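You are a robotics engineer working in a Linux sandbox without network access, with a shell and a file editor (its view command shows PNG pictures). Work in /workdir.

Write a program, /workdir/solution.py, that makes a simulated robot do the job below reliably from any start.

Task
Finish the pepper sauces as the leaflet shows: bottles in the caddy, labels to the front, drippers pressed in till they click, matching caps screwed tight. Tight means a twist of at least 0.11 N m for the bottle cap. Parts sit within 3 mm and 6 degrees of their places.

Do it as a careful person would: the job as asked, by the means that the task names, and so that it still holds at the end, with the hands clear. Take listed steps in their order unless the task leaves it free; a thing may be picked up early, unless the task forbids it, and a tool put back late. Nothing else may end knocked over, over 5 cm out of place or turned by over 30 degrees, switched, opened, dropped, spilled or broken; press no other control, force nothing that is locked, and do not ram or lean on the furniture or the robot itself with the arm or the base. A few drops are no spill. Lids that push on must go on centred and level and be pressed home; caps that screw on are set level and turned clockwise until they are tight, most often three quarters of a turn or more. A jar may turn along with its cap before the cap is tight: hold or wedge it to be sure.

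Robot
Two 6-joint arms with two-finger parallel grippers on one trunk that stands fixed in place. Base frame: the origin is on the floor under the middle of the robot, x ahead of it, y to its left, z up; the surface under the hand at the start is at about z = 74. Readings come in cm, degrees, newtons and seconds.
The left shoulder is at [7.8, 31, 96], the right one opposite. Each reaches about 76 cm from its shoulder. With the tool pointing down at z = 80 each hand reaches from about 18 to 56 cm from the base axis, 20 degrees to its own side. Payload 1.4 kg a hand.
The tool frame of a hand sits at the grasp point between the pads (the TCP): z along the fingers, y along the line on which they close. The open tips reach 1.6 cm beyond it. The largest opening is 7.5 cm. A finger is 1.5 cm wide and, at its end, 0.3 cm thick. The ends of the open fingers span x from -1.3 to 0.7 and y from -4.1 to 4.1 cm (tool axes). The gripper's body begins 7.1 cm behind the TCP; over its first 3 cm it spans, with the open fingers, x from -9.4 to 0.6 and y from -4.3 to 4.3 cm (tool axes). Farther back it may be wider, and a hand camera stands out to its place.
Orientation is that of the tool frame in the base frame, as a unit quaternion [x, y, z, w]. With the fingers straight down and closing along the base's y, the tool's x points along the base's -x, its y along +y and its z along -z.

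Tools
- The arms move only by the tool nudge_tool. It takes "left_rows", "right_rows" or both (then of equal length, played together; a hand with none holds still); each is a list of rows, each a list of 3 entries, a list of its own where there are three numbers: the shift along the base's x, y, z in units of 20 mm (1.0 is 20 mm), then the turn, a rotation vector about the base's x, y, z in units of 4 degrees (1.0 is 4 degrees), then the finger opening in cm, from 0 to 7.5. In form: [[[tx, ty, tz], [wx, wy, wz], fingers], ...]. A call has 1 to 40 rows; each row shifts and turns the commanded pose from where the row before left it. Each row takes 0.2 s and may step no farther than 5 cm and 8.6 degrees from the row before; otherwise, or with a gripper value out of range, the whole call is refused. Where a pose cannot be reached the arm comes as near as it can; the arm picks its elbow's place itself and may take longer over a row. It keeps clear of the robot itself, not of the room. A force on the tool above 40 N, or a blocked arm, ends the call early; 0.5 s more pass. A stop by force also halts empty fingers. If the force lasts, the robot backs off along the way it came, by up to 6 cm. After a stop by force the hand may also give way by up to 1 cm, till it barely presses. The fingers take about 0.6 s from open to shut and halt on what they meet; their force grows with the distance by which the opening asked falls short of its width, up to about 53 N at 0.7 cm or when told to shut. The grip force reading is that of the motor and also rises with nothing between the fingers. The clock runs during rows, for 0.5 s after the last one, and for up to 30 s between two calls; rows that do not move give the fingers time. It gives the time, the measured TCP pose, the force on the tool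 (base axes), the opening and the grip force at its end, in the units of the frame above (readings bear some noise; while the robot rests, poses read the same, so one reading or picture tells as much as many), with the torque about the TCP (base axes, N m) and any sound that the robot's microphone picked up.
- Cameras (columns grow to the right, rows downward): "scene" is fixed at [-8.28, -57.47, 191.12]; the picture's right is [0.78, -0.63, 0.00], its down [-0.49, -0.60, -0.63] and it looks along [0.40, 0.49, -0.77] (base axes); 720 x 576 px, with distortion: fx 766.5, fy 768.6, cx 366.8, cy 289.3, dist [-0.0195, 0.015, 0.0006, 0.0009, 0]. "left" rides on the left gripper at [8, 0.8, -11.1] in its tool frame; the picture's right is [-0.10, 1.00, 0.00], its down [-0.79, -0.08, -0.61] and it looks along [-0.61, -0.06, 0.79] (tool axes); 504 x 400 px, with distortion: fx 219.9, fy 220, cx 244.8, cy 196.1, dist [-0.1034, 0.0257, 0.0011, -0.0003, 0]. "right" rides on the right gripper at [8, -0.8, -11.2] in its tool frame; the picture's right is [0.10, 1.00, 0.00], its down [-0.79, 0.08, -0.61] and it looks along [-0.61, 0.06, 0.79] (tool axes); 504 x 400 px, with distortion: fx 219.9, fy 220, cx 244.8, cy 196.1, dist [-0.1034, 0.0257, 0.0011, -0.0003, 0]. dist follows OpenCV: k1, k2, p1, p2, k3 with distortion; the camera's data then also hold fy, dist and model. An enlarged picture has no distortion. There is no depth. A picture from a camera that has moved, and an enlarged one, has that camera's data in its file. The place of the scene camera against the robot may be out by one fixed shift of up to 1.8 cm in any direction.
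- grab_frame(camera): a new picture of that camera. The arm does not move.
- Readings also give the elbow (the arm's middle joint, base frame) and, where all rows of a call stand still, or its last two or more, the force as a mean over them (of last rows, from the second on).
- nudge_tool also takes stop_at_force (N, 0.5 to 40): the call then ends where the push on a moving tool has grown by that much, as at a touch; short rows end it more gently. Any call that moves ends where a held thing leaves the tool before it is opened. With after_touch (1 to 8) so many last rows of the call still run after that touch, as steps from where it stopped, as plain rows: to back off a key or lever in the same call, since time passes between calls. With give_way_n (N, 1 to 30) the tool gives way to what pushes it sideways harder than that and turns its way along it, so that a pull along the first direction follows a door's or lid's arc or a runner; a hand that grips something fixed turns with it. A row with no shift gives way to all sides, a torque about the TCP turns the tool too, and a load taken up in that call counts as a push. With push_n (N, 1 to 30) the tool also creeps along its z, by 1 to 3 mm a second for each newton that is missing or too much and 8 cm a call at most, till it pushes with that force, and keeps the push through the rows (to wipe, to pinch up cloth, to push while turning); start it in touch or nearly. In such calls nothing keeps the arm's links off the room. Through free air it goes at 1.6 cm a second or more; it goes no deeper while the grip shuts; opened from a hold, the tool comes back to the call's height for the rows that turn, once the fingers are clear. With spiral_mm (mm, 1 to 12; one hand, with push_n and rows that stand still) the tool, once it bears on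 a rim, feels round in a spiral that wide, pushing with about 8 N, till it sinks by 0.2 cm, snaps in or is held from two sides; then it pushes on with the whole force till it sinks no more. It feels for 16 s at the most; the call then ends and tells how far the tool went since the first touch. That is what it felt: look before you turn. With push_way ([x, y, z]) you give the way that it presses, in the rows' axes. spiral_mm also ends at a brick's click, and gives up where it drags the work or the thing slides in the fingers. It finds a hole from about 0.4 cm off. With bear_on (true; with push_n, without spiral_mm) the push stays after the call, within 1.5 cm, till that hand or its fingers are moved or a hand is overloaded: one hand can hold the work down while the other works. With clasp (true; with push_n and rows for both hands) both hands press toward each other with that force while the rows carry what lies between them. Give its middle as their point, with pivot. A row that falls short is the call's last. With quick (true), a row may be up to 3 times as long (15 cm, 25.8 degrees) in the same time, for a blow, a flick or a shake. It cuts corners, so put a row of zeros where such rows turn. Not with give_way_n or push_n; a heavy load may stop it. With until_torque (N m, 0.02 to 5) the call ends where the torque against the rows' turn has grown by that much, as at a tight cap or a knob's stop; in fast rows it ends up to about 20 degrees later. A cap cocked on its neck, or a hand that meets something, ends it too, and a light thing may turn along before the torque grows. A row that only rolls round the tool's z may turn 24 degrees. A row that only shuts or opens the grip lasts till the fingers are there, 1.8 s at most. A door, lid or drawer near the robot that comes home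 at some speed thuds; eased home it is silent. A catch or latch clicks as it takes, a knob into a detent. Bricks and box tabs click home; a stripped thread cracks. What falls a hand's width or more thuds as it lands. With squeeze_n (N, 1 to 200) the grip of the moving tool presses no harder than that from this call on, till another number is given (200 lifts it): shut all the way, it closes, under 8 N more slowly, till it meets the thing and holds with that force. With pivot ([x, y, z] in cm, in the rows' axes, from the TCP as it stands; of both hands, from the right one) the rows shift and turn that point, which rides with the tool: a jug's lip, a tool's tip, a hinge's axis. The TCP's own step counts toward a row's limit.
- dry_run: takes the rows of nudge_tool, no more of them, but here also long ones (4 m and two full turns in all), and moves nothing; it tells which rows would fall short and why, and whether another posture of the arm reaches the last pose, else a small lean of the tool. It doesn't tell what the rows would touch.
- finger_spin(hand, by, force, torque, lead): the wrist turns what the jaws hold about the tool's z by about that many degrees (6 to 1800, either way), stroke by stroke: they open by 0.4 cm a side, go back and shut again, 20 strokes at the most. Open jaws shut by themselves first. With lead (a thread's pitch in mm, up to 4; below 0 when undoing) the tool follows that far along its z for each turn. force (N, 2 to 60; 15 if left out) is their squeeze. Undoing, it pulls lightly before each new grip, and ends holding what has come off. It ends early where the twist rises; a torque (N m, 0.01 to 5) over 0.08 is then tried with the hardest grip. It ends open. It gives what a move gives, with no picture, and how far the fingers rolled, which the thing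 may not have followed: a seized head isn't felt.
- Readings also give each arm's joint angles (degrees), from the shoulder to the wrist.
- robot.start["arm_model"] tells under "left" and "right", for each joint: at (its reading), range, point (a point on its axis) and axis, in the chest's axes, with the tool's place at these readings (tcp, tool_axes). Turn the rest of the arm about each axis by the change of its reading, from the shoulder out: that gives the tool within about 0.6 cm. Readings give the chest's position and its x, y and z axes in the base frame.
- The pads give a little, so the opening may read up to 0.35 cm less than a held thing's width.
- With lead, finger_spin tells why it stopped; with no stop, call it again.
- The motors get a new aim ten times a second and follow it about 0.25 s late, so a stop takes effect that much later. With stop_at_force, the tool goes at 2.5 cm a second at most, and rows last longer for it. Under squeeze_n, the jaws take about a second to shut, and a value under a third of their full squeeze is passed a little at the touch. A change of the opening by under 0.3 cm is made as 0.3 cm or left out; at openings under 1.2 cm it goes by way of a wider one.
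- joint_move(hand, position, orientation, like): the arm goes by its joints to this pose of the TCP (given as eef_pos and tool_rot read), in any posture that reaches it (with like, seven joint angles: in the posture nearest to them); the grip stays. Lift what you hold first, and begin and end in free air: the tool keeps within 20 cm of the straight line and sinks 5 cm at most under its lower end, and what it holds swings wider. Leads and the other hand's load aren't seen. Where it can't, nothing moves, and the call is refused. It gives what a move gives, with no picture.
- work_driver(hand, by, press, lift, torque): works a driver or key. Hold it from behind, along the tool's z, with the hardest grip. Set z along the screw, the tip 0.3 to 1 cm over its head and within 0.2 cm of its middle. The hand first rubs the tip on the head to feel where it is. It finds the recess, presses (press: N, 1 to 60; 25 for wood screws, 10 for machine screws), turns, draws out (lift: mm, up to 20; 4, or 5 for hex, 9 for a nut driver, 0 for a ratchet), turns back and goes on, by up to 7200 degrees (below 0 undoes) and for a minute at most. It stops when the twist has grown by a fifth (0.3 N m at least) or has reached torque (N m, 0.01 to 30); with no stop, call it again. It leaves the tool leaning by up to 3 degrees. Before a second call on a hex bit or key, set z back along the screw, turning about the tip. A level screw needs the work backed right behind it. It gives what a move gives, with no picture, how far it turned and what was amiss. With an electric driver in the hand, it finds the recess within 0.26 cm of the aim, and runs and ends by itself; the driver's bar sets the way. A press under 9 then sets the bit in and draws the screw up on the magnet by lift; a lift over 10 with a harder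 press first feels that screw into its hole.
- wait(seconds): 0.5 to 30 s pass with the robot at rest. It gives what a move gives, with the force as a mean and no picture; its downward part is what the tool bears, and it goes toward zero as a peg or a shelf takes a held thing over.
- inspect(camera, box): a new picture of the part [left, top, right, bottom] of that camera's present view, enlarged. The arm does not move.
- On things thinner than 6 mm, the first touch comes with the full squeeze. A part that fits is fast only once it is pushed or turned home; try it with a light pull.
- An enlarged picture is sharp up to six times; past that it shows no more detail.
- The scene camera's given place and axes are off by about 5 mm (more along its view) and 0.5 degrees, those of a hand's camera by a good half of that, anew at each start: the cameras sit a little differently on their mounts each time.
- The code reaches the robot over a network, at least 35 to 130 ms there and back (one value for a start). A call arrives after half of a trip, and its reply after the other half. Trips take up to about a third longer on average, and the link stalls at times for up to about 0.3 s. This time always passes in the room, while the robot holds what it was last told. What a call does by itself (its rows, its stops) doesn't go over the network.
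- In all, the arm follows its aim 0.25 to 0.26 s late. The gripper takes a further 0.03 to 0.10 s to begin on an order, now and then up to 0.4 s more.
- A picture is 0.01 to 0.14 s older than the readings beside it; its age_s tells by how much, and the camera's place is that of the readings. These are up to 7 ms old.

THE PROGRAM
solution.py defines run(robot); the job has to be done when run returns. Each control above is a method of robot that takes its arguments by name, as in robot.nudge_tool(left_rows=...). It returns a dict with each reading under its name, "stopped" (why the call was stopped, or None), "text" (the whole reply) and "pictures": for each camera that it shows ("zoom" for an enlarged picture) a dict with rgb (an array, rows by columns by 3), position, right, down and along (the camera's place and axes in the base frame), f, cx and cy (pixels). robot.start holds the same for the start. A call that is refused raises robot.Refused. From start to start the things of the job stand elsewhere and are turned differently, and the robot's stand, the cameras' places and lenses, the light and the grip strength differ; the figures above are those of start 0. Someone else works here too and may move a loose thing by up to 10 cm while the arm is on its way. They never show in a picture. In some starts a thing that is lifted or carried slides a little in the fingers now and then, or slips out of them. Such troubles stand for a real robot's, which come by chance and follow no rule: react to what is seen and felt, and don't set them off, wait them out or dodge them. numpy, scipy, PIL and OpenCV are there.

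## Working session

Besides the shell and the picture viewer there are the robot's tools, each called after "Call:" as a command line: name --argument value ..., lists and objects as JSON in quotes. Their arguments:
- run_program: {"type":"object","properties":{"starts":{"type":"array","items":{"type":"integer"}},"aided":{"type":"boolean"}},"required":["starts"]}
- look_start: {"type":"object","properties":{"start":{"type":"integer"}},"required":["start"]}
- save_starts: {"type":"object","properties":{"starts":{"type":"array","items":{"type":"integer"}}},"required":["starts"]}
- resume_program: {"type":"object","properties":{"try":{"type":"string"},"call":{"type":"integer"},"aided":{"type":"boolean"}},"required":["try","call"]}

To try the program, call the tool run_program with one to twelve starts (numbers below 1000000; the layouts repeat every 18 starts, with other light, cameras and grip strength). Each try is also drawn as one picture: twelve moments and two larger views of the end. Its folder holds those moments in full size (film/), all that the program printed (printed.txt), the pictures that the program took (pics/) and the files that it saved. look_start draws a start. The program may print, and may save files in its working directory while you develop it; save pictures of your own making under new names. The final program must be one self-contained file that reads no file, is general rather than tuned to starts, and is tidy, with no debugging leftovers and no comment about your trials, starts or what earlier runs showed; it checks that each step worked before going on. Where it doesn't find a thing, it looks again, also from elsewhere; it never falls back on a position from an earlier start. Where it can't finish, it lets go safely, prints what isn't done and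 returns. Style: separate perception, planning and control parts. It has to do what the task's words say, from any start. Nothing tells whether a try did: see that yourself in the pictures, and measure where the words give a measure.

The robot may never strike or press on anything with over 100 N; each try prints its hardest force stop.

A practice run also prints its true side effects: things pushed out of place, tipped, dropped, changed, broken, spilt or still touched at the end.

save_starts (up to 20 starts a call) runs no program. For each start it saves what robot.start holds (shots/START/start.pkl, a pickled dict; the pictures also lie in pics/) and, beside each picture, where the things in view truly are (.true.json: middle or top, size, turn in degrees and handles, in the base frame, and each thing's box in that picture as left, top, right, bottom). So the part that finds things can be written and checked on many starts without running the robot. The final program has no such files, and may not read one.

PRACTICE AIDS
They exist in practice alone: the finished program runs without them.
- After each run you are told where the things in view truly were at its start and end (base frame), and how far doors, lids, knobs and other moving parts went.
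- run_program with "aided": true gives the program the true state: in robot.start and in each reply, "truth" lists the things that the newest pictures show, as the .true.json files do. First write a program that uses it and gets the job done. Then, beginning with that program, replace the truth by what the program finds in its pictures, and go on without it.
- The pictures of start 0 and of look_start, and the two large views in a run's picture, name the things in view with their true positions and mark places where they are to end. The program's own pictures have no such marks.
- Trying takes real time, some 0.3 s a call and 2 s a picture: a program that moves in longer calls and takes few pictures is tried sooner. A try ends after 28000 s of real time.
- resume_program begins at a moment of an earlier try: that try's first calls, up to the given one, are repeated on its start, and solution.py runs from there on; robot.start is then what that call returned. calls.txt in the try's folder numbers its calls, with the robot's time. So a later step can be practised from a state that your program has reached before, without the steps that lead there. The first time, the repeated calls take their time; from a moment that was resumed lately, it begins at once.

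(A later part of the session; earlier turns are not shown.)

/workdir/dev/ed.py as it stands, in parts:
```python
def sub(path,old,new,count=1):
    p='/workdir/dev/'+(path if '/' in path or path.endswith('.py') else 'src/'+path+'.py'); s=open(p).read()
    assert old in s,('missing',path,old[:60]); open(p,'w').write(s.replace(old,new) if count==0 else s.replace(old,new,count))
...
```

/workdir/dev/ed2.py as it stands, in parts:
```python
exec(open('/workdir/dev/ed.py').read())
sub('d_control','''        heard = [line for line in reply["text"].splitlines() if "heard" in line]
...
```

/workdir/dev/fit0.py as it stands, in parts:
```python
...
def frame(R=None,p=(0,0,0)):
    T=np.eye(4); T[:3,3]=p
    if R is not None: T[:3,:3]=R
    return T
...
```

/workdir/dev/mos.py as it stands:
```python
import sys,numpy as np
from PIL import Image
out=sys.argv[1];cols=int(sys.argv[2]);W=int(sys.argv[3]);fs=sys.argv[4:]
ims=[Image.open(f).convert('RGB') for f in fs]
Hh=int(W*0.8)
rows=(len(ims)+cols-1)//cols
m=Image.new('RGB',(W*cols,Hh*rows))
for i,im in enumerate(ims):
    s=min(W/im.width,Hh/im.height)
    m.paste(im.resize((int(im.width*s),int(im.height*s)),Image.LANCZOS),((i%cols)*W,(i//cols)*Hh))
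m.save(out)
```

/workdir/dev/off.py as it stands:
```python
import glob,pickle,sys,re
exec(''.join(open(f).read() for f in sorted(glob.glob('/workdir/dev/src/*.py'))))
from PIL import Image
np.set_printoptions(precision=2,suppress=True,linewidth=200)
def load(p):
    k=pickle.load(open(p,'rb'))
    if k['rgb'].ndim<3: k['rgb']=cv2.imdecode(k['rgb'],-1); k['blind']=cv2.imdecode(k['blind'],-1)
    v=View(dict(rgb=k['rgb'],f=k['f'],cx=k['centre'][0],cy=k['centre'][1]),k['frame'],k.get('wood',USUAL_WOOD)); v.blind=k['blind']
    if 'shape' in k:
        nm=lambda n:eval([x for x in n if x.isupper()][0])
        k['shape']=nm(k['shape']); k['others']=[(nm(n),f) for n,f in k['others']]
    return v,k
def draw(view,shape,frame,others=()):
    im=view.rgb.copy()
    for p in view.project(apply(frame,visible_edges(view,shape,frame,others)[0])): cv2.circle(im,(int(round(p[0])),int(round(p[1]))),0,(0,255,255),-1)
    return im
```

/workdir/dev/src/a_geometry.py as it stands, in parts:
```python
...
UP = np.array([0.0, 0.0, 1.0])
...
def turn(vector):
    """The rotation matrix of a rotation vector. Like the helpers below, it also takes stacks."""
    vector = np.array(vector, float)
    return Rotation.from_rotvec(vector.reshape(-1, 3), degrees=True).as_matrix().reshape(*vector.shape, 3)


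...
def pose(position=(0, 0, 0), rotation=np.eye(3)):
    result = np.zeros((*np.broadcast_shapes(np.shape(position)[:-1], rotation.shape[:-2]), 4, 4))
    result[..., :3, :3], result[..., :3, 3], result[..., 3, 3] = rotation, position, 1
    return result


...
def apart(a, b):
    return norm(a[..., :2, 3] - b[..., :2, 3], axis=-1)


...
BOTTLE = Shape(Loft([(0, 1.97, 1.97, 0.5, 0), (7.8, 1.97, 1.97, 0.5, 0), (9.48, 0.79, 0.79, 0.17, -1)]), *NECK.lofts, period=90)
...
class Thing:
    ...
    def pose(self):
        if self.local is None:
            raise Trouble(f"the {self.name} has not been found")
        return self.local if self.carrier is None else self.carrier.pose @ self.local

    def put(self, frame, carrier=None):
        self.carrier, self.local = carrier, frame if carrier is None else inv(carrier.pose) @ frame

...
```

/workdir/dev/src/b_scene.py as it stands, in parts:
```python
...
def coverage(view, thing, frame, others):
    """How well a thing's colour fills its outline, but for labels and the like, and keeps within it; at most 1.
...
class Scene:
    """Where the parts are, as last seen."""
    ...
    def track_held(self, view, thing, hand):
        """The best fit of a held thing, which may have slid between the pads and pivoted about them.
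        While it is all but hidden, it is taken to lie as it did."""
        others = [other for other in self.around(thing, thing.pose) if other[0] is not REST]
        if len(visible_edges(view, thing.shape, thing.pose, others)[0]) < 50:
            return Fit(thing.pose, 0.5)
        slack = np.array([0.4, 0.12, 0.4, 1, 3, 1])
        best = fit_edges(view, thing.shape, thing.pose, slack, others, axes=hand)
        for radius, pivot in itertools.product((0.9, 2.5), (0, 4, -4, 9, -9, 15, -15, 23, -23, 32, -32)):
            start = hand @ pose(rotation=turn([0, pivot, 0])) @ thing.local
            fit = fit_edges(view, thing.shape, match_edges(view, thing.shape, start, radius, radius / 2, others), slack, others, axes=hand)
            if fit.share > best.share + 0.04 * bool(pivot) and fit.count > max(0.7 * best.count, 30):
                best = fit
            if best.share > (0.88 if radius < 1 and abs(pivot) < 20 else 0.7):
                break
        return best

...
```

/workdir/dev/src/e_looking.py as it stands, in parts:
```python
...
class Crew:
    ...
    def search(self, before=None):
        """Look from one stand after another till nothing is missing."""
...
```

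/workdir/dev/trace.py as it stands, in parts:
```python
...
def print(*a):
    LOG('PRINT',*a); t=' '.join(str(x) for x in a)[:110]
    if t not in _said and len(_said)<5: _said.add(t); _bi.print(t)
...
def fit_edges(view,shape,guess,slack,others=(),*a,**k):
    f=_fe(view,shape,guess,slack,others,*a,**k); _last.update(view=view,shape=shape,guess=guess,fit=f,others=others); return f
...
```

View /tmp/m.jpg

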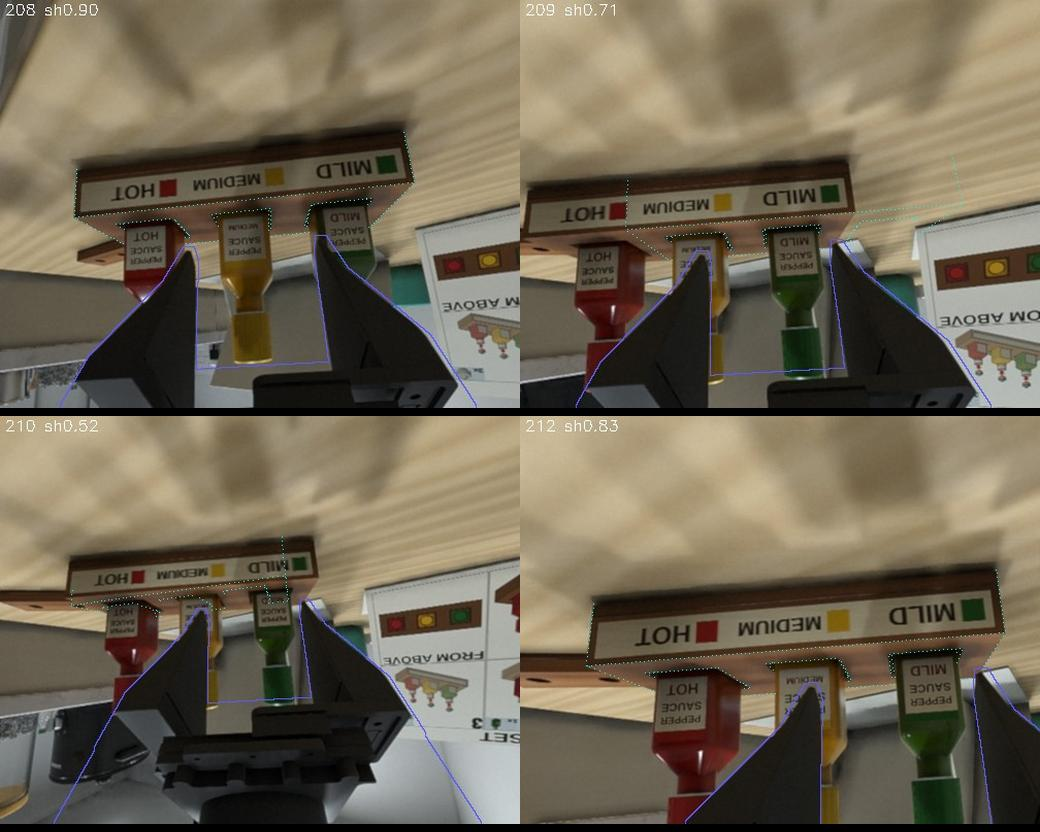

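```bash
cd /workdir; for d in runs/03[0-7]_*; do if grep -q "shove from" $d/log.txt 2>/dev/null; then echo "== $d"; n=$(grep -n put_caddy_back $d/log.txt | head -1 | cut -d: -f1); tail -n +$n $d/log.txt | grep "shove\|examine . caddy\|push miss" | cut -c1-175 | sed 's/err \[.*//' | head -7; fi; done 2>/dev/null | tail -90
```

```text
== runs/033_start120
[1305 2750]     shove from [42.8  -6.44 74.15] 102 goal [47.26 -4.97 74.03] 61 left [37.6 -7.6 77.4] h12 t41 by [-1.27 -6.83  0.  ] -24
[1308 2758]   v333 examine l caddy r3.0 sc 0.63 sh 0.96 n 236 at [42.76 -6.17 74.45] moved [-0.04  0.27  0.3 ] yaw 104.9 tilt 1.3 
[1318 2777]     push miss [-0.5  -0.48 -0.24 -1.32  1.2   0.06] F [-3.  -0.6 -0.9]
[1321 2781]   v334 examine l caddy r3.0 sc 0.62 sh 0.97 n 229 at [50.54 -5.3  74.08] moved [ 0.33 -0.15 -0.11] yaw 77.1 tilt 1.3 
== runs/033_start126
[905 1942]     shove from [40.43  1.3  74.01] 112 goal [53.48  5.11 74.05] 36 left [35.5 -0.7 77.3] h22 t41 by [ -2.74 -15.13   0.  ] -56
[908 1951]   v216 examine l caddy r3.0 sc 0.83 sh 0.97 n 232 at [40.57  1.26 74.39] moved [ 0.14 -0.04  0.37] yaw 111.8 tilt 0.2 
[926 1993]     push miss [-0.82  1.35 -1.48  3.08  1.94  1.11] F [-7.7  2.9  8.7]
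[929 1998]   v217 examine l caddy r3.0 sc 0.78 sh 0.97 n 238 at [54.72  0.69 73.74] moved [-1.74 -2.1  -0.41] yaw 52.4 tilt 0.6 
[929 1998]     shove from [54.97  1.01 73.87] 52 goal [53.48  5.11 74.05] 36 none
== runs/033_start131
[937 2101]     shove from [45.9  -8.69 73.93] 104 goal [55.09 -4.7  73.98] 62 left [ 40.7 -10.   77.2] h14 t41 by [ 1.41 -9.74  0.  ] -35
[940 2110]   v222 examine l caddy r3.0 sc 0.77 sh 0.97 n 246 at [45.3  -9.49 74.43] moved [-0.6 -0.8  0.5] yaw 102.9 tilt 0.2 
[952 2139]     push miss [-0.39  0.15 -1.2   0.38  1.6   0.88] F [-6.7  3.   0.1]
[955 2145]   v223 examine l caddy r3.0 sc 0.77 sh 0.97 n 222 at [53.97 -9.19 74.65] moved [-1.   -3.09  0.47] yaw 66.3 tilt 0.1 
[955 2145]     shove from [54.08 -8.75 74.32] 66 goal [55.09 -4.7  73.98] 62 right [ 48.8 -20.8  77.6] h66 t41 by [4. 0. 0.] 0
[958 2153]   v224 examine r caddy r3.0 sc 0.98 sh 0.94 n 209 at [53.98 -8.83 73.91] moved [-0.1  -0.07 -0.41] yaw 67.1 tilt 0.1 
[964 2169]     push miss [ 0.3   0.06  0.12  0.43 -0.41  0.18] F [-5.6 -7.   0.8]
== runs/037_start133
[920 2427]     shove from [39.02  0.12 73.87] 59 goal [49.07 -4.89 74.06] 23 left [34.5  2.9 77.1] h-31 t41 by [  1.22 -10.73   0.  ] -38
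[922 2435]   v230 examine l caddy r3.0 sc 0.87 sh 0.94 n 341 at [39.44  0.37 73.71] moved [ 0.42  0.25 -0.16] yaw 58.8 tilt 0.7 
[935 2476]     push miss [-0.81  0.26 -0.48  1.02  1.63 -0.47] F [-4.1  4.2  0.3]
[938 2484]   v231 examine l caddy r3.0 sc 0.95 sh 0.64 n 262 at [45.37 -5.65 73.88] moved [-4.75 -1.21  0.  ] yaw 21.0 tilt 1.0 
[939 2487]   v232 examine l caddy r0.6 sc 0.98 sh 0.89 n 413 at [45.7  -6.45 73.96] moved [ 0.33 -0.8   0.08] yaw 14.1 tilt 0.4 
== runs/037_start134
[911 2602]     shove from [42.53 -6.22 73.88] 108 goal [51.46  1.22 74.03] 78 left [37.5 -7.9 77.2] h18 t41 by [  2.64 -10.61   0.  ] -22
[914 2613]   v218 examine l caddy r3.0 sc 0.79 sh 0.92 n 338 at [41.84 -6.87 74.22] moved [-0.7  -0.65  0.35] yaw 109.4 tilt 0.7 
[927 2652]     push miss [ 1.   -0.08  0.44 -1.44 -1.69  1.05] F [-3.8 -2.3 -0.4]
[930 2660]   v219 examine l caddy r3.0 sc 0.66 sh 0.60 n 200 at [49.88 -5.46 74.03] moved [-0.11 -4.7  -0.07] yaw 81.7 tilt 1.4 
[931 2664]   v220 examine l caddy r0.6 sc 0.76 sh 0.90 n 365 at [50.09 -5.22 74.33] moved [0.21 0.24 0.3 ] yaw 78.0 tilt 0.2 
[931 2664]     shove from [50.07 -5.21 74.15] 78 goal [51.46  1.22 74.03] 78 right [ 47.3 -18.   77.4] h78 t41 by [7. 0. 0.] 0
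[934 2677]   v221 examine r caddy r3.0 sc 1.00 sh 0.88 n 268 at [50.33 -4.8  74.12] moved [ 0.26  0.41 -0.03] yaw 77.2 tilt 0.7 
== runs/037_start137
[852 2324]     shove from [40.32 -8.65 73.86] 58 goal [51.27 -7.48 73.97] 56 left [35.8 -5.9 77.1] h-32 t41 by [ 4.77 -8.78  0.  ] 10
[855 2336]   v208 examine l caddy r3.0 sc 0.78 sh 0.90 n 330 at [40.1  -9.56 73.82] moved [-0.22 -0.91 -0.04] yaw 58.1 tilt 0.9 
[867 2380]     push miss [-0.46  0.2  -0.26  0.57  0.74  0.05] F [-6.6  4.3  0.4]
[870 2387]   v209 examine l caddy r3.0 sc 0.37 sh 0.71 n 259 at [51.86 -9.28 74.03] moved [1.28 1.08 0.13] yaw 64.1 tilt 0.7 
[871 2389]   v210 examine l caddy r11.0 sc 0.28 sh 0.52 n 132 at [ 48.97 -18.61  73.53] moved [-1.61 -8.26 -0.37] yaw 74.7 tilt 1.4 
[875 2395]   v211 examine l caddy r8.0 sc 0.70 sh 0.83 n 242 at [ 48.69 -15.99  74.01] moved [ 0.79 -0.38  0.01] yaw 65.1 tilt 0.5 
[876 2399]   v212 examine l caddy r0.6 sc 0.70 sh 0.83 n 399 at [ 48.7  -15.96  74.03] moved [0.01 0.03 0.02] yaw 65.0 tilt 0.6 
== runs/037_start138
[1124 3803]     shove from [40.64 -3.44 74.15] 105 goal [47.77 -4.85 73.99] 61 left [35.5 -4.8 77.4] h15 t41 by [-3.33 -8.24  0.  ] -32
[1127 3814]   v246 examine l caddy r3.0 sc 0.77 sh 0.94 n 327 at [40.83 -4.38 74.5 ] moved [ 0.19 -0.94  0.36] yaw 106.6 tilt 1.0 
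[1138 3848]     push miss [ 0.15 -0.53 -0.35 -0.26  0.44 -0.44] F [-7.7  2.9 -0.4]
[1141 3856]   v247 examine l caddy r3.0 sc 0.81 sh 0.92 n 340 at [50.03 -3.83 74.08] moved [ 0.56  0.79 -0.14] yaw 74.3 tilt 0.7 
== runs/037_start139
[301 967]     shove from [40.94 -7.44 74.12] 103 goal [39.05  1.   74.12] 72 none
[303 969]     shove from [40.94 -7.44 74.12] 103 goal [39.05  1.   74.12] 72 none
[305 971]     shove from [40.94 -7.44 74.12] 103 goal [39.05  1.   74.12] 72 none
[307 974]     shove from [40.94 -7.44 74.12] 103 goal [39.05  1.   74.12] 72 none
[309 976]     shove from [40.94 -7.44 74.12] 103 goal [39.05  1.   74.12] 72 none
[311 979]     shove from [40.94 -7.44 74.12] 103 goal [39.05  1.   74.12] 72 none
== runs/037_start140
[951 2561]     shove from [42.13  4.12 74.21] 115 goal [47.62  9.76 74.05] 122 left [37.3  1.9 77.5] h25 t41 by [ 2.67 -7.54  0.  ] 8
[954 2572]   v214 examine l caddy r3.0 sc 0.83 sh 0.95 n 313 at [42.74  3.79 74.5 ] moved [ 0.61 -0.32  0.29] yaw 113.5 tilt 0.3 
[964 2603]     push miss [-0.   -0.04  0.05  0.63 -0.43 -0.18] F [-7.1 -0.6  0.9]
[967 2610]   v215 examine l caddy r3.0 sc 0.78 sh 0.94 n 335 at [49.98  7.51 74.18] moved [ 1.49 -1.76 -0.03] yaw 120.0 tilt 0.3 
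```

```bash
cd /workdir/dev; cat pl.sh; cat plan.py; cat ed.py; cat exp_drop.py res.py
```

```text
#!/bin/bash
cd /workdir/dev; A=("$@"); H=$(( (${#A[@]}+1)/2 ))
(OMP_NUM_THREADS=1 python3 plan.py ${A[@]:0:$H} > /tmp/p0.txt 2>&1 & OMP_NUM_THREADS=1 python3 plan.py ${A[@]:$H} > /tmp/p1.txt 2>&1; wait); cat /tmp/p0.txt /tmp/p1.txt
# offline: run the job's logic with a perfect arm and perfect perception
import sys,time,os
exec(open('/workdir/dev/off.py').read())
LAY=pickle.load(open('/workdir/dev/lay.pkl','rb'))
EDGE=pickle.load(open('/workdir/dev/edge.pkl','rb'))
LAY[11].append(dict(name='bottle cap',centre=[45,-32,75.7],yaw=0))
class Ref(Exception): pass
class Rob:
    Refused=Ref
    def __init__(s,n): s.start=pickle.load(open('/workdir/shots/%d/start.pkl'%n,'rb'))
def setj(a,j): a.joints=np.array(j); a.read=a.kinematics.forward(a.joints)[0]
def follow(a,path,free=True,**o):
    setj(a,path[-1]); N['moves']+=1; N['rows']+=len(path); return True
def jog(a,step,free=True,**o): setj(a,a.joints+step); return True
def sweep(a,tools,idle=None,limit=np.inf):
    a.run(tools); tight=False
    if idle is not None: N['turn']+=4*len(tools); tight=N['turn']>720
    if tight: N['turn']=0
    return [len(tools)-1],[0.3*tight]
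def grip(a,opening,squeeze=None):
    a.opening=a.width=float(opening)
    if opening==0: a.width=N['want']
    return a.width
Arm.follow,Arm.jog,Arm.sweep,Arm.grip=follow,jog,sweep,grip
def press(a,p): a.snapped=True; return True
def sink(a,d,p):
    for _ in range(4): setj(a,a.joints+a.dip(d/4,p))
Arm.press,Arm.sink=press,sink; Arm.push=lambda a,T:a.run(T)
class V: eye=np.zeros(3)
Arm.relax=lambda a:None; Arm.view=lambda a,*x:V; Arm.calibrate=lambda a:True
def measure(c,arm,thing,*a,**k):
    if thing.shape is BOTTLE and thing is N.get('fallen'): thing.faces[0]=1
    for r in c.scene.things:
        if r.seated and r.base is thing: r.local=r.seat
    return True
Crew.measure=measure; Crew.close_up=lambda *a,**k:True
def wrapf(cls,name,pre=None,post=None):
    f=getattr(cls,name)
    def g(s,*a,**k):
        if pre: pre(s,*a,**k)
        r=f(s,*a,**k)
        if post: post(s,r,*a,**k)
        return r
    setattr(cls,name,g)
def pre_app(s,arm,thing,grip,grasp):
    N['want']=grip.width; T=thing.pose@grasp
    if thing.shape.lean: N['log'].append('[L%d]'%thing.shape.lean)
    N['log'].append('%s%s t%.0f w%.0f r%.0f'%(arm.side[0].upper(),''.join(w[0] for w in thing.name.split()),tilt_of(T),arm.kinematics.twist(T),arm.kinematics.distance(place_of(T))) if thing.shape is not DRIPPER else arm.side[0].upper()+'d t%.0f'%tilt_of(T))
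wrapf(Job,'approach',pre_app)
def pre_down(s,*a):
    N['log'].append('DOWN')
    if N['log'].count('DOWN')>12: raise RuntimeError('loop')
wrapf(Job,'put_down',pre_down)
wrapf(Planner,'stopover',None,lambda s,r,*a:(r[0].lean or r[2]) and N['log'].append('L%d-%.0f'%(r[0].lean,r[2])))
if os.environ.get('V'):
    wrapf(Planner,'stopover',None,lambda s,r,arm,h=None,seat=None:_p('stop',arm.side,arm.load.name,'L%d'%r[0].lean,place_of(r[1]),yaw_of(r[1]),r[2]))
    wrapf(Planner,'grasp',None,lambda s,r,t,h,seat,*a:_p('grasp',t.name,place_of(t.pose),r and (r[0],r[1].side,tilt_of(t.pose@r[2])),[s.onward_cost(a,t,h,seat).ravel()[:8] for a in s.arms]))
    wrapf(Planner,'seating',None,lambda s,r,a,h,seat,p:_p('seating',a.side,r is not None,p,'at',place_of(h.pose)))
wrapf(Job,'slide',None,lambda s,r,T:N['log'].append('SLIDE>%.0f,%.0f,%.0f s%.1f'%(*place_of(T)[:2],yaw_of(T),s.planner.strain(T)) if r else '-'))
def post_st(s,r,cap): N['want']=2.9; N['log'].append(r and '%s%.0ft%d'%(r[0].side[0],r[2][0]-r[2][-1],r[1]) or 'NOSTROKE')
wrapf(Planner,'stroke',None,post_st)
wrapf(Planner,'shove',None,lambda s,r,A,T,tol,ig:tol==0.45 or N['log'].append(r and 'PUSH%s%d>%.2f'%(r[0].side[0],len(r[3]),misfit(s.scene.caddy.pose@r[3][-1],T)) or 'NOPUSH'))
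def survey(c):
    sc=c.scene; L=N['lay']; g=lambda n:[t for t in L if n in t['name']]
    P=lambda t:upright(t['centre'],t['yaw'])
    sc.caddy.put(P(g('caddy')[0])); sc.caddy.faces[0]=1
    for col,t in zip(COLOURS,g('sauce bottle')): sc.bottles[col].put(P(t)); sc.bottles[col].faces[0]=1
    for col,t in zip(COLOURS,g('cap')): sc.caps[col].put(P(t))
    d=[t for t in L if t['name']=='dripper']; sc.rest.put(upright(np.mean([t['centre'] for t in d],0),d[0]['yaw']))
    c.space.taken=np.zeros((0,3))
    N['log'].append('s%.1f'%c.planner.strain(sc.caddy.pose)); sc.near_edge=min(min(apply(t.pose,t.shape.foot)[:,0].min() for t in sc.loose())-1,EDGE[n%18]+3)
    c.space.taken=c.space.occupied(); c.space.fence()
    if os.environ.get('F'):
        r=np.random.default_rng(n); lies=[l for k in LIES for l in LIES[k][1:]]; lie=lies[int(os.environ['F']) if os.environ['F']!='r' else r.integers(len(lies))]
        th=[t for t in sc.things if t.shape is lie.kind][r.integers(3)]; th.forget(); th.shape=lie
        for _ in range(500):
            T=lie.resting([r.uniform(sc.near_edge+5,c.space.taken[:,0].max()-2),r.uniform(-25,25)],r.uniform(0,360))
            if sc.gap(lie,T[None])[0]>3: break
        th.put(T); N['log'].append('FALLEN %s L%d %.0f,%.0f y%.0f'%(th.name,lie.lean,*place_of(T)[:2],yaw_of(T))); N['fallen']=th
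    for a in c.arms: c.travel(a,a.parking)
Crew.survey=survey
def lay(n):
    import copy
    L=copy.deepcopy(LAY[n%18])
    if n>=18:
        r=np.random.default_rng(n); b=[t for t in L if 'sauce bottle' in t['name']]
        cs=[t['centre'] for t in b]
        for t,k in zip(b,r.permutation(3)): t['yaw']=r.uniform(-180,180); t['centre']=cs[k]
    return L
for n in map(int,sys.argv[1:]):
    N=dict(moves=0,rows=0,turn=0,log=[],lay=lay(n)); t0=time.time(); msgs=[]
    _p=print; print=lambda *a:msgs.append(str(a[-1]))
    try: und=Job(Rob(n%18)).do()
    except Exception as e: und=[1]; msgs.append(repr(e))
    print=_p
    print(n,'OK' if not und else 'FAIL %d'%len(und),'%.0fs'%(time.time()-t0),'|'.join(k if c==1 else '%s*%d'%(k,c) for k,c in((k,len(list(g))) for k,g in itertools.groupby(N['log']))),sorted(set(msgs)),flush=True)
def sub(path,old,new,count=1):
    p='/workdir/dev/'+(path if '/' in path or path.endswith('.py') else 'src/'+path+'.py'); s=open(p).read()
    assert old in s,('missing',path,old[:60]); open(p,'w').write(s.replace(old,new) if count==0 else s.replace(old,new,count))
def between(path,a,b,new):
    p='/workdir/dev/'+(path if path.endswith('.py') else 'src/'+path+'.py'); s=open(p).read()
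    i=s.index(a); j=s.index(b,i+1) if b else len(s); open(p,'w').write(s[:i]+new+s[j:])
def run(robot):
    TR={}
    class Rb:
        start=robot.start; Refused=robot.Refused
        def __getattr__(_,n):
            def call(**k):
                r=getattr(robot,n)(**k)
                if r.get('truth') is not None: TR['t']=r['truth']
                return r
            return call
    j=Job(Rb()); j.survey(); sc=j.scene; rng=np.random.default_rng(int(abs(robot.start['left_eef_pos'][0])*100)); cnt=[0]
    def save(tag,arm,view):
        cnt[0]+=1
        _pk.dump(dict(rgb=cv2.imencode('.png',view.rgb)[1],f=view.f,centre=view.centre,frame=view.frame,blind=cv2.imencode('.png',view.blind)[1],wood=arm.wood,truth=TR.get('t'),lean=arm.lean_doubt,
                      known={t.name:t.pose for t in sc.things if t.known}),open('%s%02d.pkl'%(tag,cnt[0]),'wb'))
        _Im.fromarray(view.rgb).save('%s%02d.jpg'%(tag,cnt[0]),quality=90)
    things=[*sc.drippers,*sc.caps.values(),min(sc.bottles.values(),key=j.planner.remoteness)]
    for th in things:
        try:
            c=j.planner.grasp(th,sc.caddy,None); arm=c[1]; j.pick(arm,th,c[2])
            spot=place_of(j.planner.free_spots(arm,CADDY if th.shape is BOTTLE else REST,th.pose,1)[0])
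            T=hand_pose(spot+(14 if th.shape is BOTTLE else rng.uniform(7,16))*UP,arm.kinematics.radial(spot),40 if th.shape is BOTTLE else rng.uniform(-15,40))
            j.move(arm,T); arm.grip(7); arm.load=None; th.put(upright(spot))
            LOG('DROPPED',th.name,_hp(arm.pose))
        except Trouble as e: LOG('T',e); j.recover(e)
    for th in things: th.forget()
    seen={}
    for arm in j.arms:
        arm.opening=OPEN
        for place,heading,tilt in STANDS[:3]:
            j.move(arm,hand_pose(np.multiply(place,[1,arm.outward,1]),heading*arm.outward,tilt)); save('w',arm,arm.view())
            for t in TR['t']:
                LOG(t) if not seen else 0
                c=t.get('centre',t.get('middle'))
                if c is not None and (t['name'] in('dripper','bottle cap') or 'sauce bottle' in t['name'] and c[2]<78): seen[(t['name'],round(c[0]),round(c[1]))]=c
    for (name,_,_),c in seen.items():
        LOG('FOUND',name,c)
        if c[2]<70: continue
        th=Thing(name,{'dripper':DRIPPER,'bottle cap':CAP}.get(name,CAP),'x'); th.put(upright(c,0,TABLE-0.5)); tried=[]
        for k in range(2):
            try:
                cost,tool,arm=min([(*j.planner.vantage(a,th,False,tried),a) for a in j.arms],key=lambda v:v[0]+apart(v[2].pose,th.pose)/20)
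                j.move(arm,tool); v=arm.view(apply(th.pose,th.shape.corners),9 if 'sauce' in name else 3); tried.append(v.eye); TR['t']=[dict(name=name,centre=c)]; save('c',arm,v)
            except Trouble as e: LOG('T',e)

_Arm=Arm
class Arm(_Arm):
    def __init__(self,robot,side):
        if 'arm_model' not in robot.start or side not in robot.start.get('pictures',{}):
            now=dict(robot.start)
            s0=_pk.load(open('/workdir/shots/16/start.pkl','rb'))
            robot.start=s0; _Arm.__init__(self,robot,side); self.take(robot.wait(seconds=.5)); self.lead=np.zeros(6)
        else: _Arm.__init__(self,robot,side)
        self.take(robot.wait(seconds=.5)); self.lead=np.zeros(6)
```

```bash
cd /workdir; cat dev/off.py; for d in runs/0[23]*; do n=$(grep -h "close .* bottle held" $d/log.txt 2>/dev/null | sed 's/.* v\([0-9]*\) close.*/\1/' | while read v; do f=$(printf "%s/k%04d.pkl" $d $v); [ -f $f ] && echo $f; done | wc -l); [ $n -gt 0 ] && echo $d $n; done; grep -n "red bottle held\|pick \|grip (" runs/037_start139/log.txt | sed -n 1,40p | cut -c1-190
```

```text
import glob,pickle,sys,re
exec(''.join(open(f).read() for f in sorted(glob.glob('/workdir/dev/src/*.py'))))
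from PIL import Image
np.set_printoptions(precision=2,suppress=True,linewidth=200)
def load(p):
    k=pickle.load(open(p,'rb'))
    if k['rgb'].ndim<3: k['rgb']=cv2.imdecode(k['rgb'],-1); k['blind']=cv2.imdecode(k['blind'],-1)
    v=View(dict(rgb=k['rgb'],f=k['f'],cx=k['centre'][0],cy=k['centre'][1]),k['frame'],k.get('wood',USUAL_WOOD)); v.blind=k['blind']
    if 'shape' in k:
        nm=lambda n:eval([x for x in n if x.isupper()][0])
        k['shape']=nm(k['shape']); k['others']=[(nm(n),f) for n,f in k['others']]
    return v,k
def draw(view,shape,frame,others=()):
    im=view.rgb.copy()
    for p in view.project(apply(frame,visible_edges(view,shape,frame,others)[0])): cv2.circle(im,(int(round(p[0])),int(round(p[1]))),0,(0,255,255),-1)
    return im
runs/023_start16 15
runs/024_start16 21
runs/026_start36 1
runs/026_start37 18
runs/026_start40 6
runs/026_start70 6
runs/027_start108 6
runs/027_start109 13
runs/027_start110 2
runs/027_start113 7
runs/027_start114 5
runs/027_start115 2
runs/027_start116 14
runs/027_start117 4
runs/027_start119 2
runs/033_start120 46
runs/033_start122 1
runs/033_start127 10
runs/033_start128 9
runs/037_start135 2
runs/037_start138 15
runs/037_start139 13
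72:[57 139]     grip (0, 25) -> 3.34 at [37.8 -2.6 77.8] h-18 t21
73:[60 146]     grip (5.5,) -> 5.54 at [38.7 -4.  77.5] h-2 t20
78:[62 157] pick left red bottle 
86:[71 181]     grip (0, 30) -> 3.98 at [32.7 22.7 80.7] h11 t16
87:[73 188]   v32 close red bottle held True sh 0.64 n 130 moved [ 0.04  0.18 -0.12] turn [ 1.1  1.2 -0.1] tilt 1.9 local [1.87 0.03 6.67]
100:[82 247]   v36 close red bottle held False sh 0.43 n 78 moved [1.33 0.63 0.32] turn [-0.  -8.8  0.5] tilt 9.4 local [1.87 0.03 6.67]
107:[87 282]   v37 close red bottle held False sh 0.43 n 83 moved [-0.22  0.71  0.05] turn [ 0.3  0.9 -0.3] tilt 0.7 local [1.87 0.03 6.67]
114:[92 320]   v38 close red bottle held False sh 0.44 n 98 moved [-0.27  0.71 -0.25] turn [ 0.   0.4 -0.3] tilt 0.7 local [1.87 0.03 6.67]
121:[97 357]   v39 close red bottle held False sh 0.43 n 83 moved [-0.26  0.66  0.14] turn [ 0.1 -0.   0.1] tilt 1.4 local [1.87 0.03 6.67]
128:[102 390]   v40 close red bottle held False sh 0.43 n 95 moved [-0.24  0.63 -0.25] turn [-0.7  0.3 -0.2] tilt 0.3 local [1.87 0.03 6.67]
135:[107 429]   v41 close red bottle held True sh 0.46 n 82 moved [-1.57  0.72  0.62] turn [-0.8 15.7  0.2] tilt 15.2 local [3.19 0.78 5.63]
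143:[113 476]   v42 close red bottle held True sh 0.46 n 71 moved [ 0.17 -0.25 -0.05] turn [ 0.5 -1.2 -0.1] tilt 2.8 local [3.08 0.53 5.76]
147:[117 487]     grip (4,) -> 4.00 at [33.8  5.7 80.6] h1 t27
164:[138 532]     grip (0, 25) -> 3.34 at [ 42.8 -13.3  77.9] h2 t21
165:[141 543]     grip (5.5,) -> 5.45 at [40.1 -3.9 77.4] h12 t22
174:[145 555] pick left yellow bottle 
182:[156 574]     grip (0, 30) -> 4.00 at [46.5 31.2 80.7] h25 t8
203:[174 657]     grip (6.6,) -> 6.58 at [26.5 -8.8 81.3] h-0 t10
206:[175 660] pick left yellow bottle 
214:[188 678]     grip (0, 30) -> 3.98 at [26.6 -8.6 80.8] h-1 t14
250:[236 797]     grip (5.4,) -> 5.38 at [41.4 -8.  82. ] h-77 t19
258:[239 803] pick left green bottle 
266:[250 826]     grip (0, 30) -> 4.00 at [45.9 22.5 80.7] h-57 t14
289:[281 920]     grip (5.4,) -> 5.39 at [39.2 -0.3 81.9] h-76 t15
302:[286 935] pick right red bottle 
```

```bash
cd /workdir/runs/037_start139; python3 ../../dev/mos.py /tmp/m.jpg 3 400 v0032.jpg v0036.jpg v0037.jpg; cd ../037_start138; grep "bottle held" log.txt | cut -c1-150 | tail -18
```

```text
[183 525]   v70 close yellow bottle held True sh 0.94 n 171 moved [-0.02  0.   -0.03] turn [ 0.3  0.2 -0. ] tilt 0.8 local [ 1.87 -0.07  6.41]
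[186 531]   v72 close yellow bottle held True sh 0.93 n 164 moved [0.01 0.   0.01] turn [-0.1 -0.1  0.2] tilt 1.3 local [ 1.86 -0.06  6.4 ]
[214 658]   v74 close yellow bottle held True sh 0.81 n 144 moved [ 0.03 -0.04  0.04] turn [-0.5 -0.2  0.6] tilt 5.7 local [ 1.81 -0.04  6.37]
[239 779]   v76 close yellow bottle held True sh 0.88 n 158 moved [-0.02  0.   -0.02] turn [ 0.2  0.1 -0.3] tilt 4.9 local [ 1.82 -0.06  6.39]
[263 916]   v78 close yellow bottle held True sh 0.82 n 145 moved [-0.01 -0.04  0.02] turn [-0.4  0.1 -0.3] tilt 3.6 local [ 1.78 -0.08  6.38]
[272 940]   v80 close yellow bottle held True sh 0.93 n 163 moved [0.08 0.01 0.04] turn [-0.4 -0.4 -0.8] tilt 4.4 local [ 1.76 -0.    6.34]
[296 1099]   v82 close yellow bottle held True sh 0.87 n 153 moved [ 0.01 -0.04 -0.01] turn [-0.1 -0.  -0. ] tilt 2.7 local [ 1.73 -0.01  6.36]
[319 1246]   v84 close yellow bottle held True sh 0.92 n 163 moved [-0.   -0.02  0.  ] turn [-0.1  0.1 -0.1] tilt 2.8 local [ 1.71 -0.02  6.36]
[343 1376]   v86 close yellow bottle held True sh 0.91 n 163 moved [-0.01  0.01 -0.02] turn [ 0.2  0.  -0.3] tilt 4.9 local [ 1.73 -0.02  6.37]
[354 1404]   v88 close yellow bottle held True sh 0.88 n 140 moved [-0.   -0.02  0.03] turn [-0.3  0.  -0.3] tilt 4.9 local [ 1.71 -0.03  6.35]
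[378 1572]   v90 close yellow bottle held True sh 0.90 n 158 moved [-0.    0.01 -0.01] turn [ 0.1 -0.   0.1] tilt 5.2 local [ 1.72 -0.03  6.35]
[402 1710]   v92 close yellow bottle held True sh 0.89 n 156 moved [-0.02 -0.03  0.02] turn [-0.1  0.2  0.5] tilt 4.1 local [ 1.69 -0.05  6.34]
[429 1864]   v94 close yellow bottle held True sh 0.89 n 155 moved [ 0.   -0.01  0.02] turn [-0.1  0.  -0.1] tilt 4.6 local [ 1.68 -0.05  6.32]
[438 1886]   v96 close yellow bottle held True sh 0.95 n 136 moved [-0.08  0.16  0.1 ] turn [-0.1  0.2  0.5] tilt 5.0 local [ 1.84 -0.08  6.19]
[450 1931]   v99 close yellow bottle held True sh 0.89 n 170 moved [ 0.26 -0.78 -0.1 ] turn [-7.  -2.5  0.8] tilt 6.5 local [ 1.06 -0.07  6.47]
[457 1948]   v101 close yellow bottle held True sh 0.87 n 177 moved [ 0.01  0.01 -0.01] turn [ 0.1 -0.   0.1] tilt 0.2 local [ 1.06 -0.06  6.49]
[469 1976]   v103 close yellow bottle held True sh 0.93 n 190 moved [0.03 0.04 0.02] turn [ 0.1 -0.2 -0.4] tilt 0.5 local [ 1.09 -0.03  6.46]
[477 1995]   v105 close yellow bottle held True sh 0.94 n 164 moved [-0.    0.09  0.04] turn [ 0.1  0.  -0. ] tilt 0.6 local [ 1.17 -0.    6.41]
```

View /tmp/m.jpg

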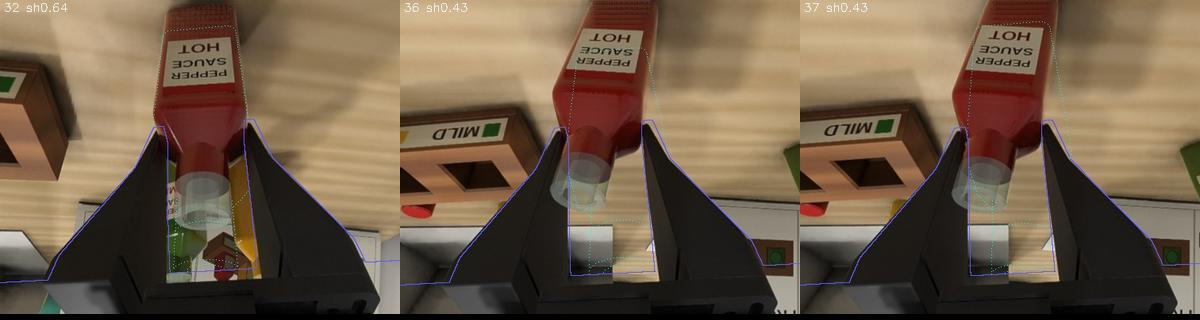

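```bash
cd /workdir/dev; cp -r src src_old11; cat > /tmp/e.py <<'EOF'
exec(open('/workdir/dev/ed.py').read())
# --- held bottle that slid
sub('b_scene','''        best = fit_edges(view, thing.shape, thing.pose, slack, others, axes=hand)
        for radius, pivot in''','''        best = fit_edges(view, thing.shape, thing.pose, slack, others, axes=hand)
        if thing.shape is BOTTLE and best.share < 0.85:     # its long edges look the same however far it has slid
            fits = [best, *(fit_edges(view, BOTTLE, thing.pose @ pose(-drop * UP), slack, others, axes=hand) for drop in np.arange(0.5, 2.6, 0.5))]
            best = max(fits, key=lambda fit: fit.share + coverage(view, thing, fit.frame, others) / 2 + 0.05 * (fit is fits[0]))
        for radius, pivot in''')
sub('b_scene','''            start = hand @ pose(rotation=turn([0, pivot, 0])) @ thing.local
''','''            start = hand @ pose(rotation=turn([0, pivot, 0])) @ local
''')
sub('b_scene','''        for radius, pivot in itertools.product((0.9, 2.5)''','''        local = inv(hand) @ best.frame if apart(best.frame, thing.pose) < (thing.pose - best.frame)[2, 3] - 0.3 else thing.local
        for radius, pivot in itertools.product((0.9, 2.5)''')
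EOF
python3 /tmp/e.py
cat > t_slid.py <<'EOF'
exec(open('/workdir/dev/off.py').read())
import os
class H: pass
files=[]
for d in sorted(glob.glob('/workdir/runs/0[23]*')):
    if not os.path.exists(d+'/log.txt') or d<'/workdir/runs/026': continue
    for l in open(d+'/log.txt'):
        m=re.search(r' v(\d+) close (\w+) bottle held (\w+) sh ([\d.]+).*local \[(.*)\]',l)
        if m and os.path.exists('%s/k%04d.pkl'%(d,int(m[1]))): files.append(('%s/k%04d.pkl'%(d,int(m[1])),m[2],float(m[4])))
print(len(files))
rng=np.random.default_rng(0); res=[]
for f,col,sh in files[int(sys.argv[1])::int(sys.argv[2])]:
    try: v,k=load(f)
    except Exception as e: continue
    if k['shape'] is not BOTTLE: continue
    sc=Scene(); sc.around=lambda t,fr:k['others']
    cam=pose([8,0.8,-11.1],np.array([[-0.10,1.00,0],[-0.79,-0.08,-0.61],[-0.61,-0.06,0.79]]).T); 
    hand=v.frame@inv(pose([8,0,-11.1],Rotation.from_matrix(np.array([[0,1,0],[-0.79,0,-0.61],[-0.61,0,0.79]]).T).as_matrix()))
    h=H(); h.pose=hand; out=[]
    for s in (0,0.7,1.3,2.0):
        th=sc.bottles[col]; th.put(k['T']@pose(s*UP),h)
        fit=sc.track_held(v,th,hand); out.append('%5.2f(%.2f)'%((fit.frame-k['T'])[2,3],fit.share)); res.append((s,sh,(fit.frame-k['T'])[2,3]))
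    print(f[14:],col,sh,*out,flush=True)
r=np.array(res)
for s in (0,0.7,1.3,2.0): m=(r[:,0]==s)&(r[:,1]>0.7); print(s,np.mean(np.abs(r[m,2])<0.35))
EOF
(OMP_NUM_THREADS=1 python3 t_slid.py 0 6 > /tmp/a.txt & OMP_NUM_THREADS=1 python3 t_slid.py 1 6 > /tmp/b.txt; wait); cat /tmp/a.txt /tmp/b.txt
```

```text
182
026_start36/k0070.pkl green 0.92  0.03(0.99)  0.05(0.96)  1.70(0.88)  1.95(0.88)
026_start37/k0050.pkl yellow 0.94  0.07(0.90)  0.07(0.90)  1.41(0.85)  0.07(0.90)
026_start37/k0061.pkl yellow 0.89  0.04(0.95)  0.08(0.97)  1.37(0.88)  0.08(0.98)
026_start37/k0071.pkl yellow 0.98  0.06(0.95)  0.70(0.78)  1.39(0.82)  0.06(0.95)
026_start40/k0047.pkl yellow 0.87  0.05(0.85)  0.05(0.85)  0.05(0.85)  0.05(0.85)
026_start70/k0038.pkl red 0.85  0.02(0.95)  1.00(0.81)  1.41(0.89)  0.02(0.95)
027_start108/k0041.pkl red 0.94  0.03(0.96)  0.03(0.97)  1.39(0.82)  2.04(0.91)
027_start109/k0073.pkl green 0.98  0.03(0.95)  0.02(0.94)  1.26(0.88)  1.92(0.86)
027_start109/k0109.pkl green 0.98  0.03(0.98)  0.03(0.98)  1.66(0.90)  0.03(0.98)
027_start113/k0039.pkl yellow 0.88  0.04(0.88)  0.05(0.88)  0.04(0.87)  0.05(0.89)
027_start114/k0051.pkl yellow 0.94  0.06(0.91)  0.08(0.90)  1.41(0.89)  0.06(0.91)
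027_start116/k0040.pkl red 0.96  0.03(0.94)  0.04(0.95)  1.17(0.85)  2.81(0.91)
027_start116/k0093.pkl green 0.94  0.06(0.89)  0.06(0.89)  0.06(0.89)  0.06(0.89)
027_start116/k0107.pkl green 0.93  0.06(0.88)  0.06(0.88)  0.06(0.88)  0.06(0.88)
027_start119/k0036.pkl red 0.91  0.07(0.93)  0.07(0.91)  0.07(0.92)  0.07(0.93)
033_start120/k0088.pkl yellow 0.91 -0.00(0.92) -0.00(0.91) -0.00(0.91)  1.99(0.89)
033_start120/k0106.pkl yellow 0.78  0.00(0.78)  0.00(0.79)  1.42(0.73)  0.00(0.78)
033_start120/k0118.pkl yellow 0.71  0.03(0.80)  0.03(0.72)  1.40(0.74)  0.03(0.79)
033_start120/k0130.pkl yellow 0.79 -0.00(0.79)  1.35(0.70)  1.47(0.75)  0.00(0.80)
033_start120/k0143.pkl yellow 0.75 -0.02(0.86)  0.01(0.75)  1.44(0.80)  0.02(0.81)
033_start120/k0155.pkl yellow 0.83 -0.02(0.84) -0.02(0.83)  1.34(0.80) -0.02(0.84)
033_start120/k0171.pkl yellow 0.84 -0.00(0.84)  0.00(0.85)  1.49(0.81)  0.00(0.85)
033_start122/k0077.pkl green 0.89 -0.00(0.88)  0.01(0.89)  1.71(0.94) -0.00(0.89)
033_start127/k0080.pkl red 0.98  0.00(0.98) -0.00(0.97)  0.00(0.97)  0.00(0.97)
033_start128/k0037.pkl red 0.97 -0.00(0.97)  0.00(0.97)  1.25(0.87) -0.00(0.98)
033_start128/k0073.pkl green 0.95 -0.00(0.95) -1.31(0.86)  1.31(0.89) -0.00(0.96)
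037_start138/k0072.pkl yellow 0.93  0.02(0.88)  0.02(0.88)  1.48(0.93)  1.97(0.93)
037_start138/k0084.pkl yellow 0.92  0.00(0.92) -0.00(0.92)  0.00(0.92)  0.00(0.92)
037_start138/k0096.pkl yellow 0.95 -0.00(0.95)  0.01(0.93)  1.32(0.87) -0.01(0.94)
037_start139/k0040.pkl red 0.43 -1.00(0.49) -1.16(0.49) -1.18(0.45) -0.52(0.49)
037_start139/k0086.pkl green 0.88 -0.00(0.88)  0.07(0.85)  1.39(0.83) -0.00(0.88)
0 1.0
0.7 0.8666666666666667
1.3 0.26666666666666666
2.0 0.8
182
026_start37/k0042.pkl yellow 0.91  0.09(0.89)  0.09(0.89)  1.46(0.86)  2.01(0.90)
026_start37/k0052.pkl yellow 0.91  0.07(0.92)  0.08(0.90)  1.39(0.85)  0.07(0.92)
026_start37/k0063.pkl yellow 0.95  0.08(0.92)  0.78(0.81)  1.39(0.85)  0.08(0.92)
026_start40/k0039.pkl yellow 0.91  0.04(0.91)  0.30(0.81)  0.05(0.90)  0.04(0.91)
026_start70/k0030.pkl red 0.96  0.04(0.95)  0.05(0.95)  0.05(0.95)  0.04(0.95)
027_start108/k0033.pkl red 0.91  0.06(0.91)  0.06(0.90)  1.62(0.88)  0.07(0.92)
027_start109/k0059.pkl red 0.98  0.04(0.95)  0.04(0.97)  0.05(0.94)  0.04(0.95)
027_start109/k0075.pkl green 0.99  0.04(0.98)  0.04(0.98)  0.04(0.98)  0.04(0.98)
027_start109/k0117.pkl green 0.98  0.02(0.98)  0.02(0.98)  0.06(1.00)  2.03(0.92)
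027_start113/k0059.pkl red 0.95  0.04(0.95)  0.04(0.94)  0.05(0.95)  0.04(0.95)
027_start114/k0053.pkl yellow 0.93  0.08(0.92)  0.08(0.92)  1.48(0.85)  0.08(0.92)
027_start116/k0041.pkl red 0.93  0.01(0.96)  0.01(0.95)  1.34(0.87)  2.23(0.86)
027_start116/k0094.pkl green 0.93  0.04(0.92)  0.05(0.91)  1.41(0.86)  0.04(0.92)
027_start116/k0108.pkl green 0.91  0.04(0.94)  0.04(0.91)  1.44(0.90)  2.03(0.90)
027_start119/k0037.pkl red 0.94  0.08(0.91)  0.09(0.91)  0.08(0.90)  0.08(0.91)
033_start120/k0090.pkl yellow 0.97  0.00(0.98)  0.01(0.97)  0.01(0.97)  0.00(0.98)
033_start120/k0108.pkl yellow 0.74  0.04(0.79) -0.05(0.75)  1.33(0.70) -0.02(0.76)
033_start120/k0120.pkl yellow 0.75 -0.00(0.76) -0.00(0.75)  1.36(0.70) -0.00(0.76)
033_start120/k0133.pkl yellow 0.76  0.01(0.82) -0.01(0.84)  1.41(0.76) -0.00(0.76)
033_start120/k0145.pkl yellow 0.75 -0.02(0.76) -0.01(0.73)  1.44(0.74) -0.02(0.76)
033_start120/k0157.pkl yellow 0.79  0.00(0.81)  0.00(0.81)  1.44(0.76)  0.00(0.81)
033_start120/k0173.pkl yellow 0.85  0.01(0.85)  0.01(0.85)  1.52(0.79)  0.00(0.85)
033_start127/k0070.pkl red 0.9 -0.00(0.93) -0.09(0.86) -0.00(0.89) -0.00(0.93)
033_start127/k0082.pkl red 0.97 -0.00(0.99)  0.63(0.85)  0.00(0.97) -0.00(0.99)
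033_start128/k0039.pkl red 0.97 -0.00(0.97) -0.00(0.97)  0.00(0.97)  0.00(0.97)
033_start128/k0075.pkl green 0.94  0.00(0.94) -1.32(0.84)  1.34(0.86)  0.00(0.94)
037_start138/k0074.pkl yellow 0.81  0.01(0.83)  0.30(0.83)  1.39(0.87)  2.00(0.78)
037_start138/k0086.pkl yellow 0.91 -0.00(0.92)  1.52(0.85)  1.37(0.80)  0.00(0.92)
037_start139/k0032.pkl red 0.64 -1.90(0.90) -1.88(0.89) -1.88(0.88)  2.07(0.76)
037_start139/k0041.pkl red 0.46 -2.09(0.48) -1.24(0.56) -1.14(0.49) -0.97(0.47)
037_start139/k0088.pkl green 0.88 -0.00(0.88) -0.00(0.88)  1.41(0.85) -0.00(0.88)
0 1.0
0.7 0.8620689655172413
1.3 0.3793103448275862
2.0 0.8275862068965517
```

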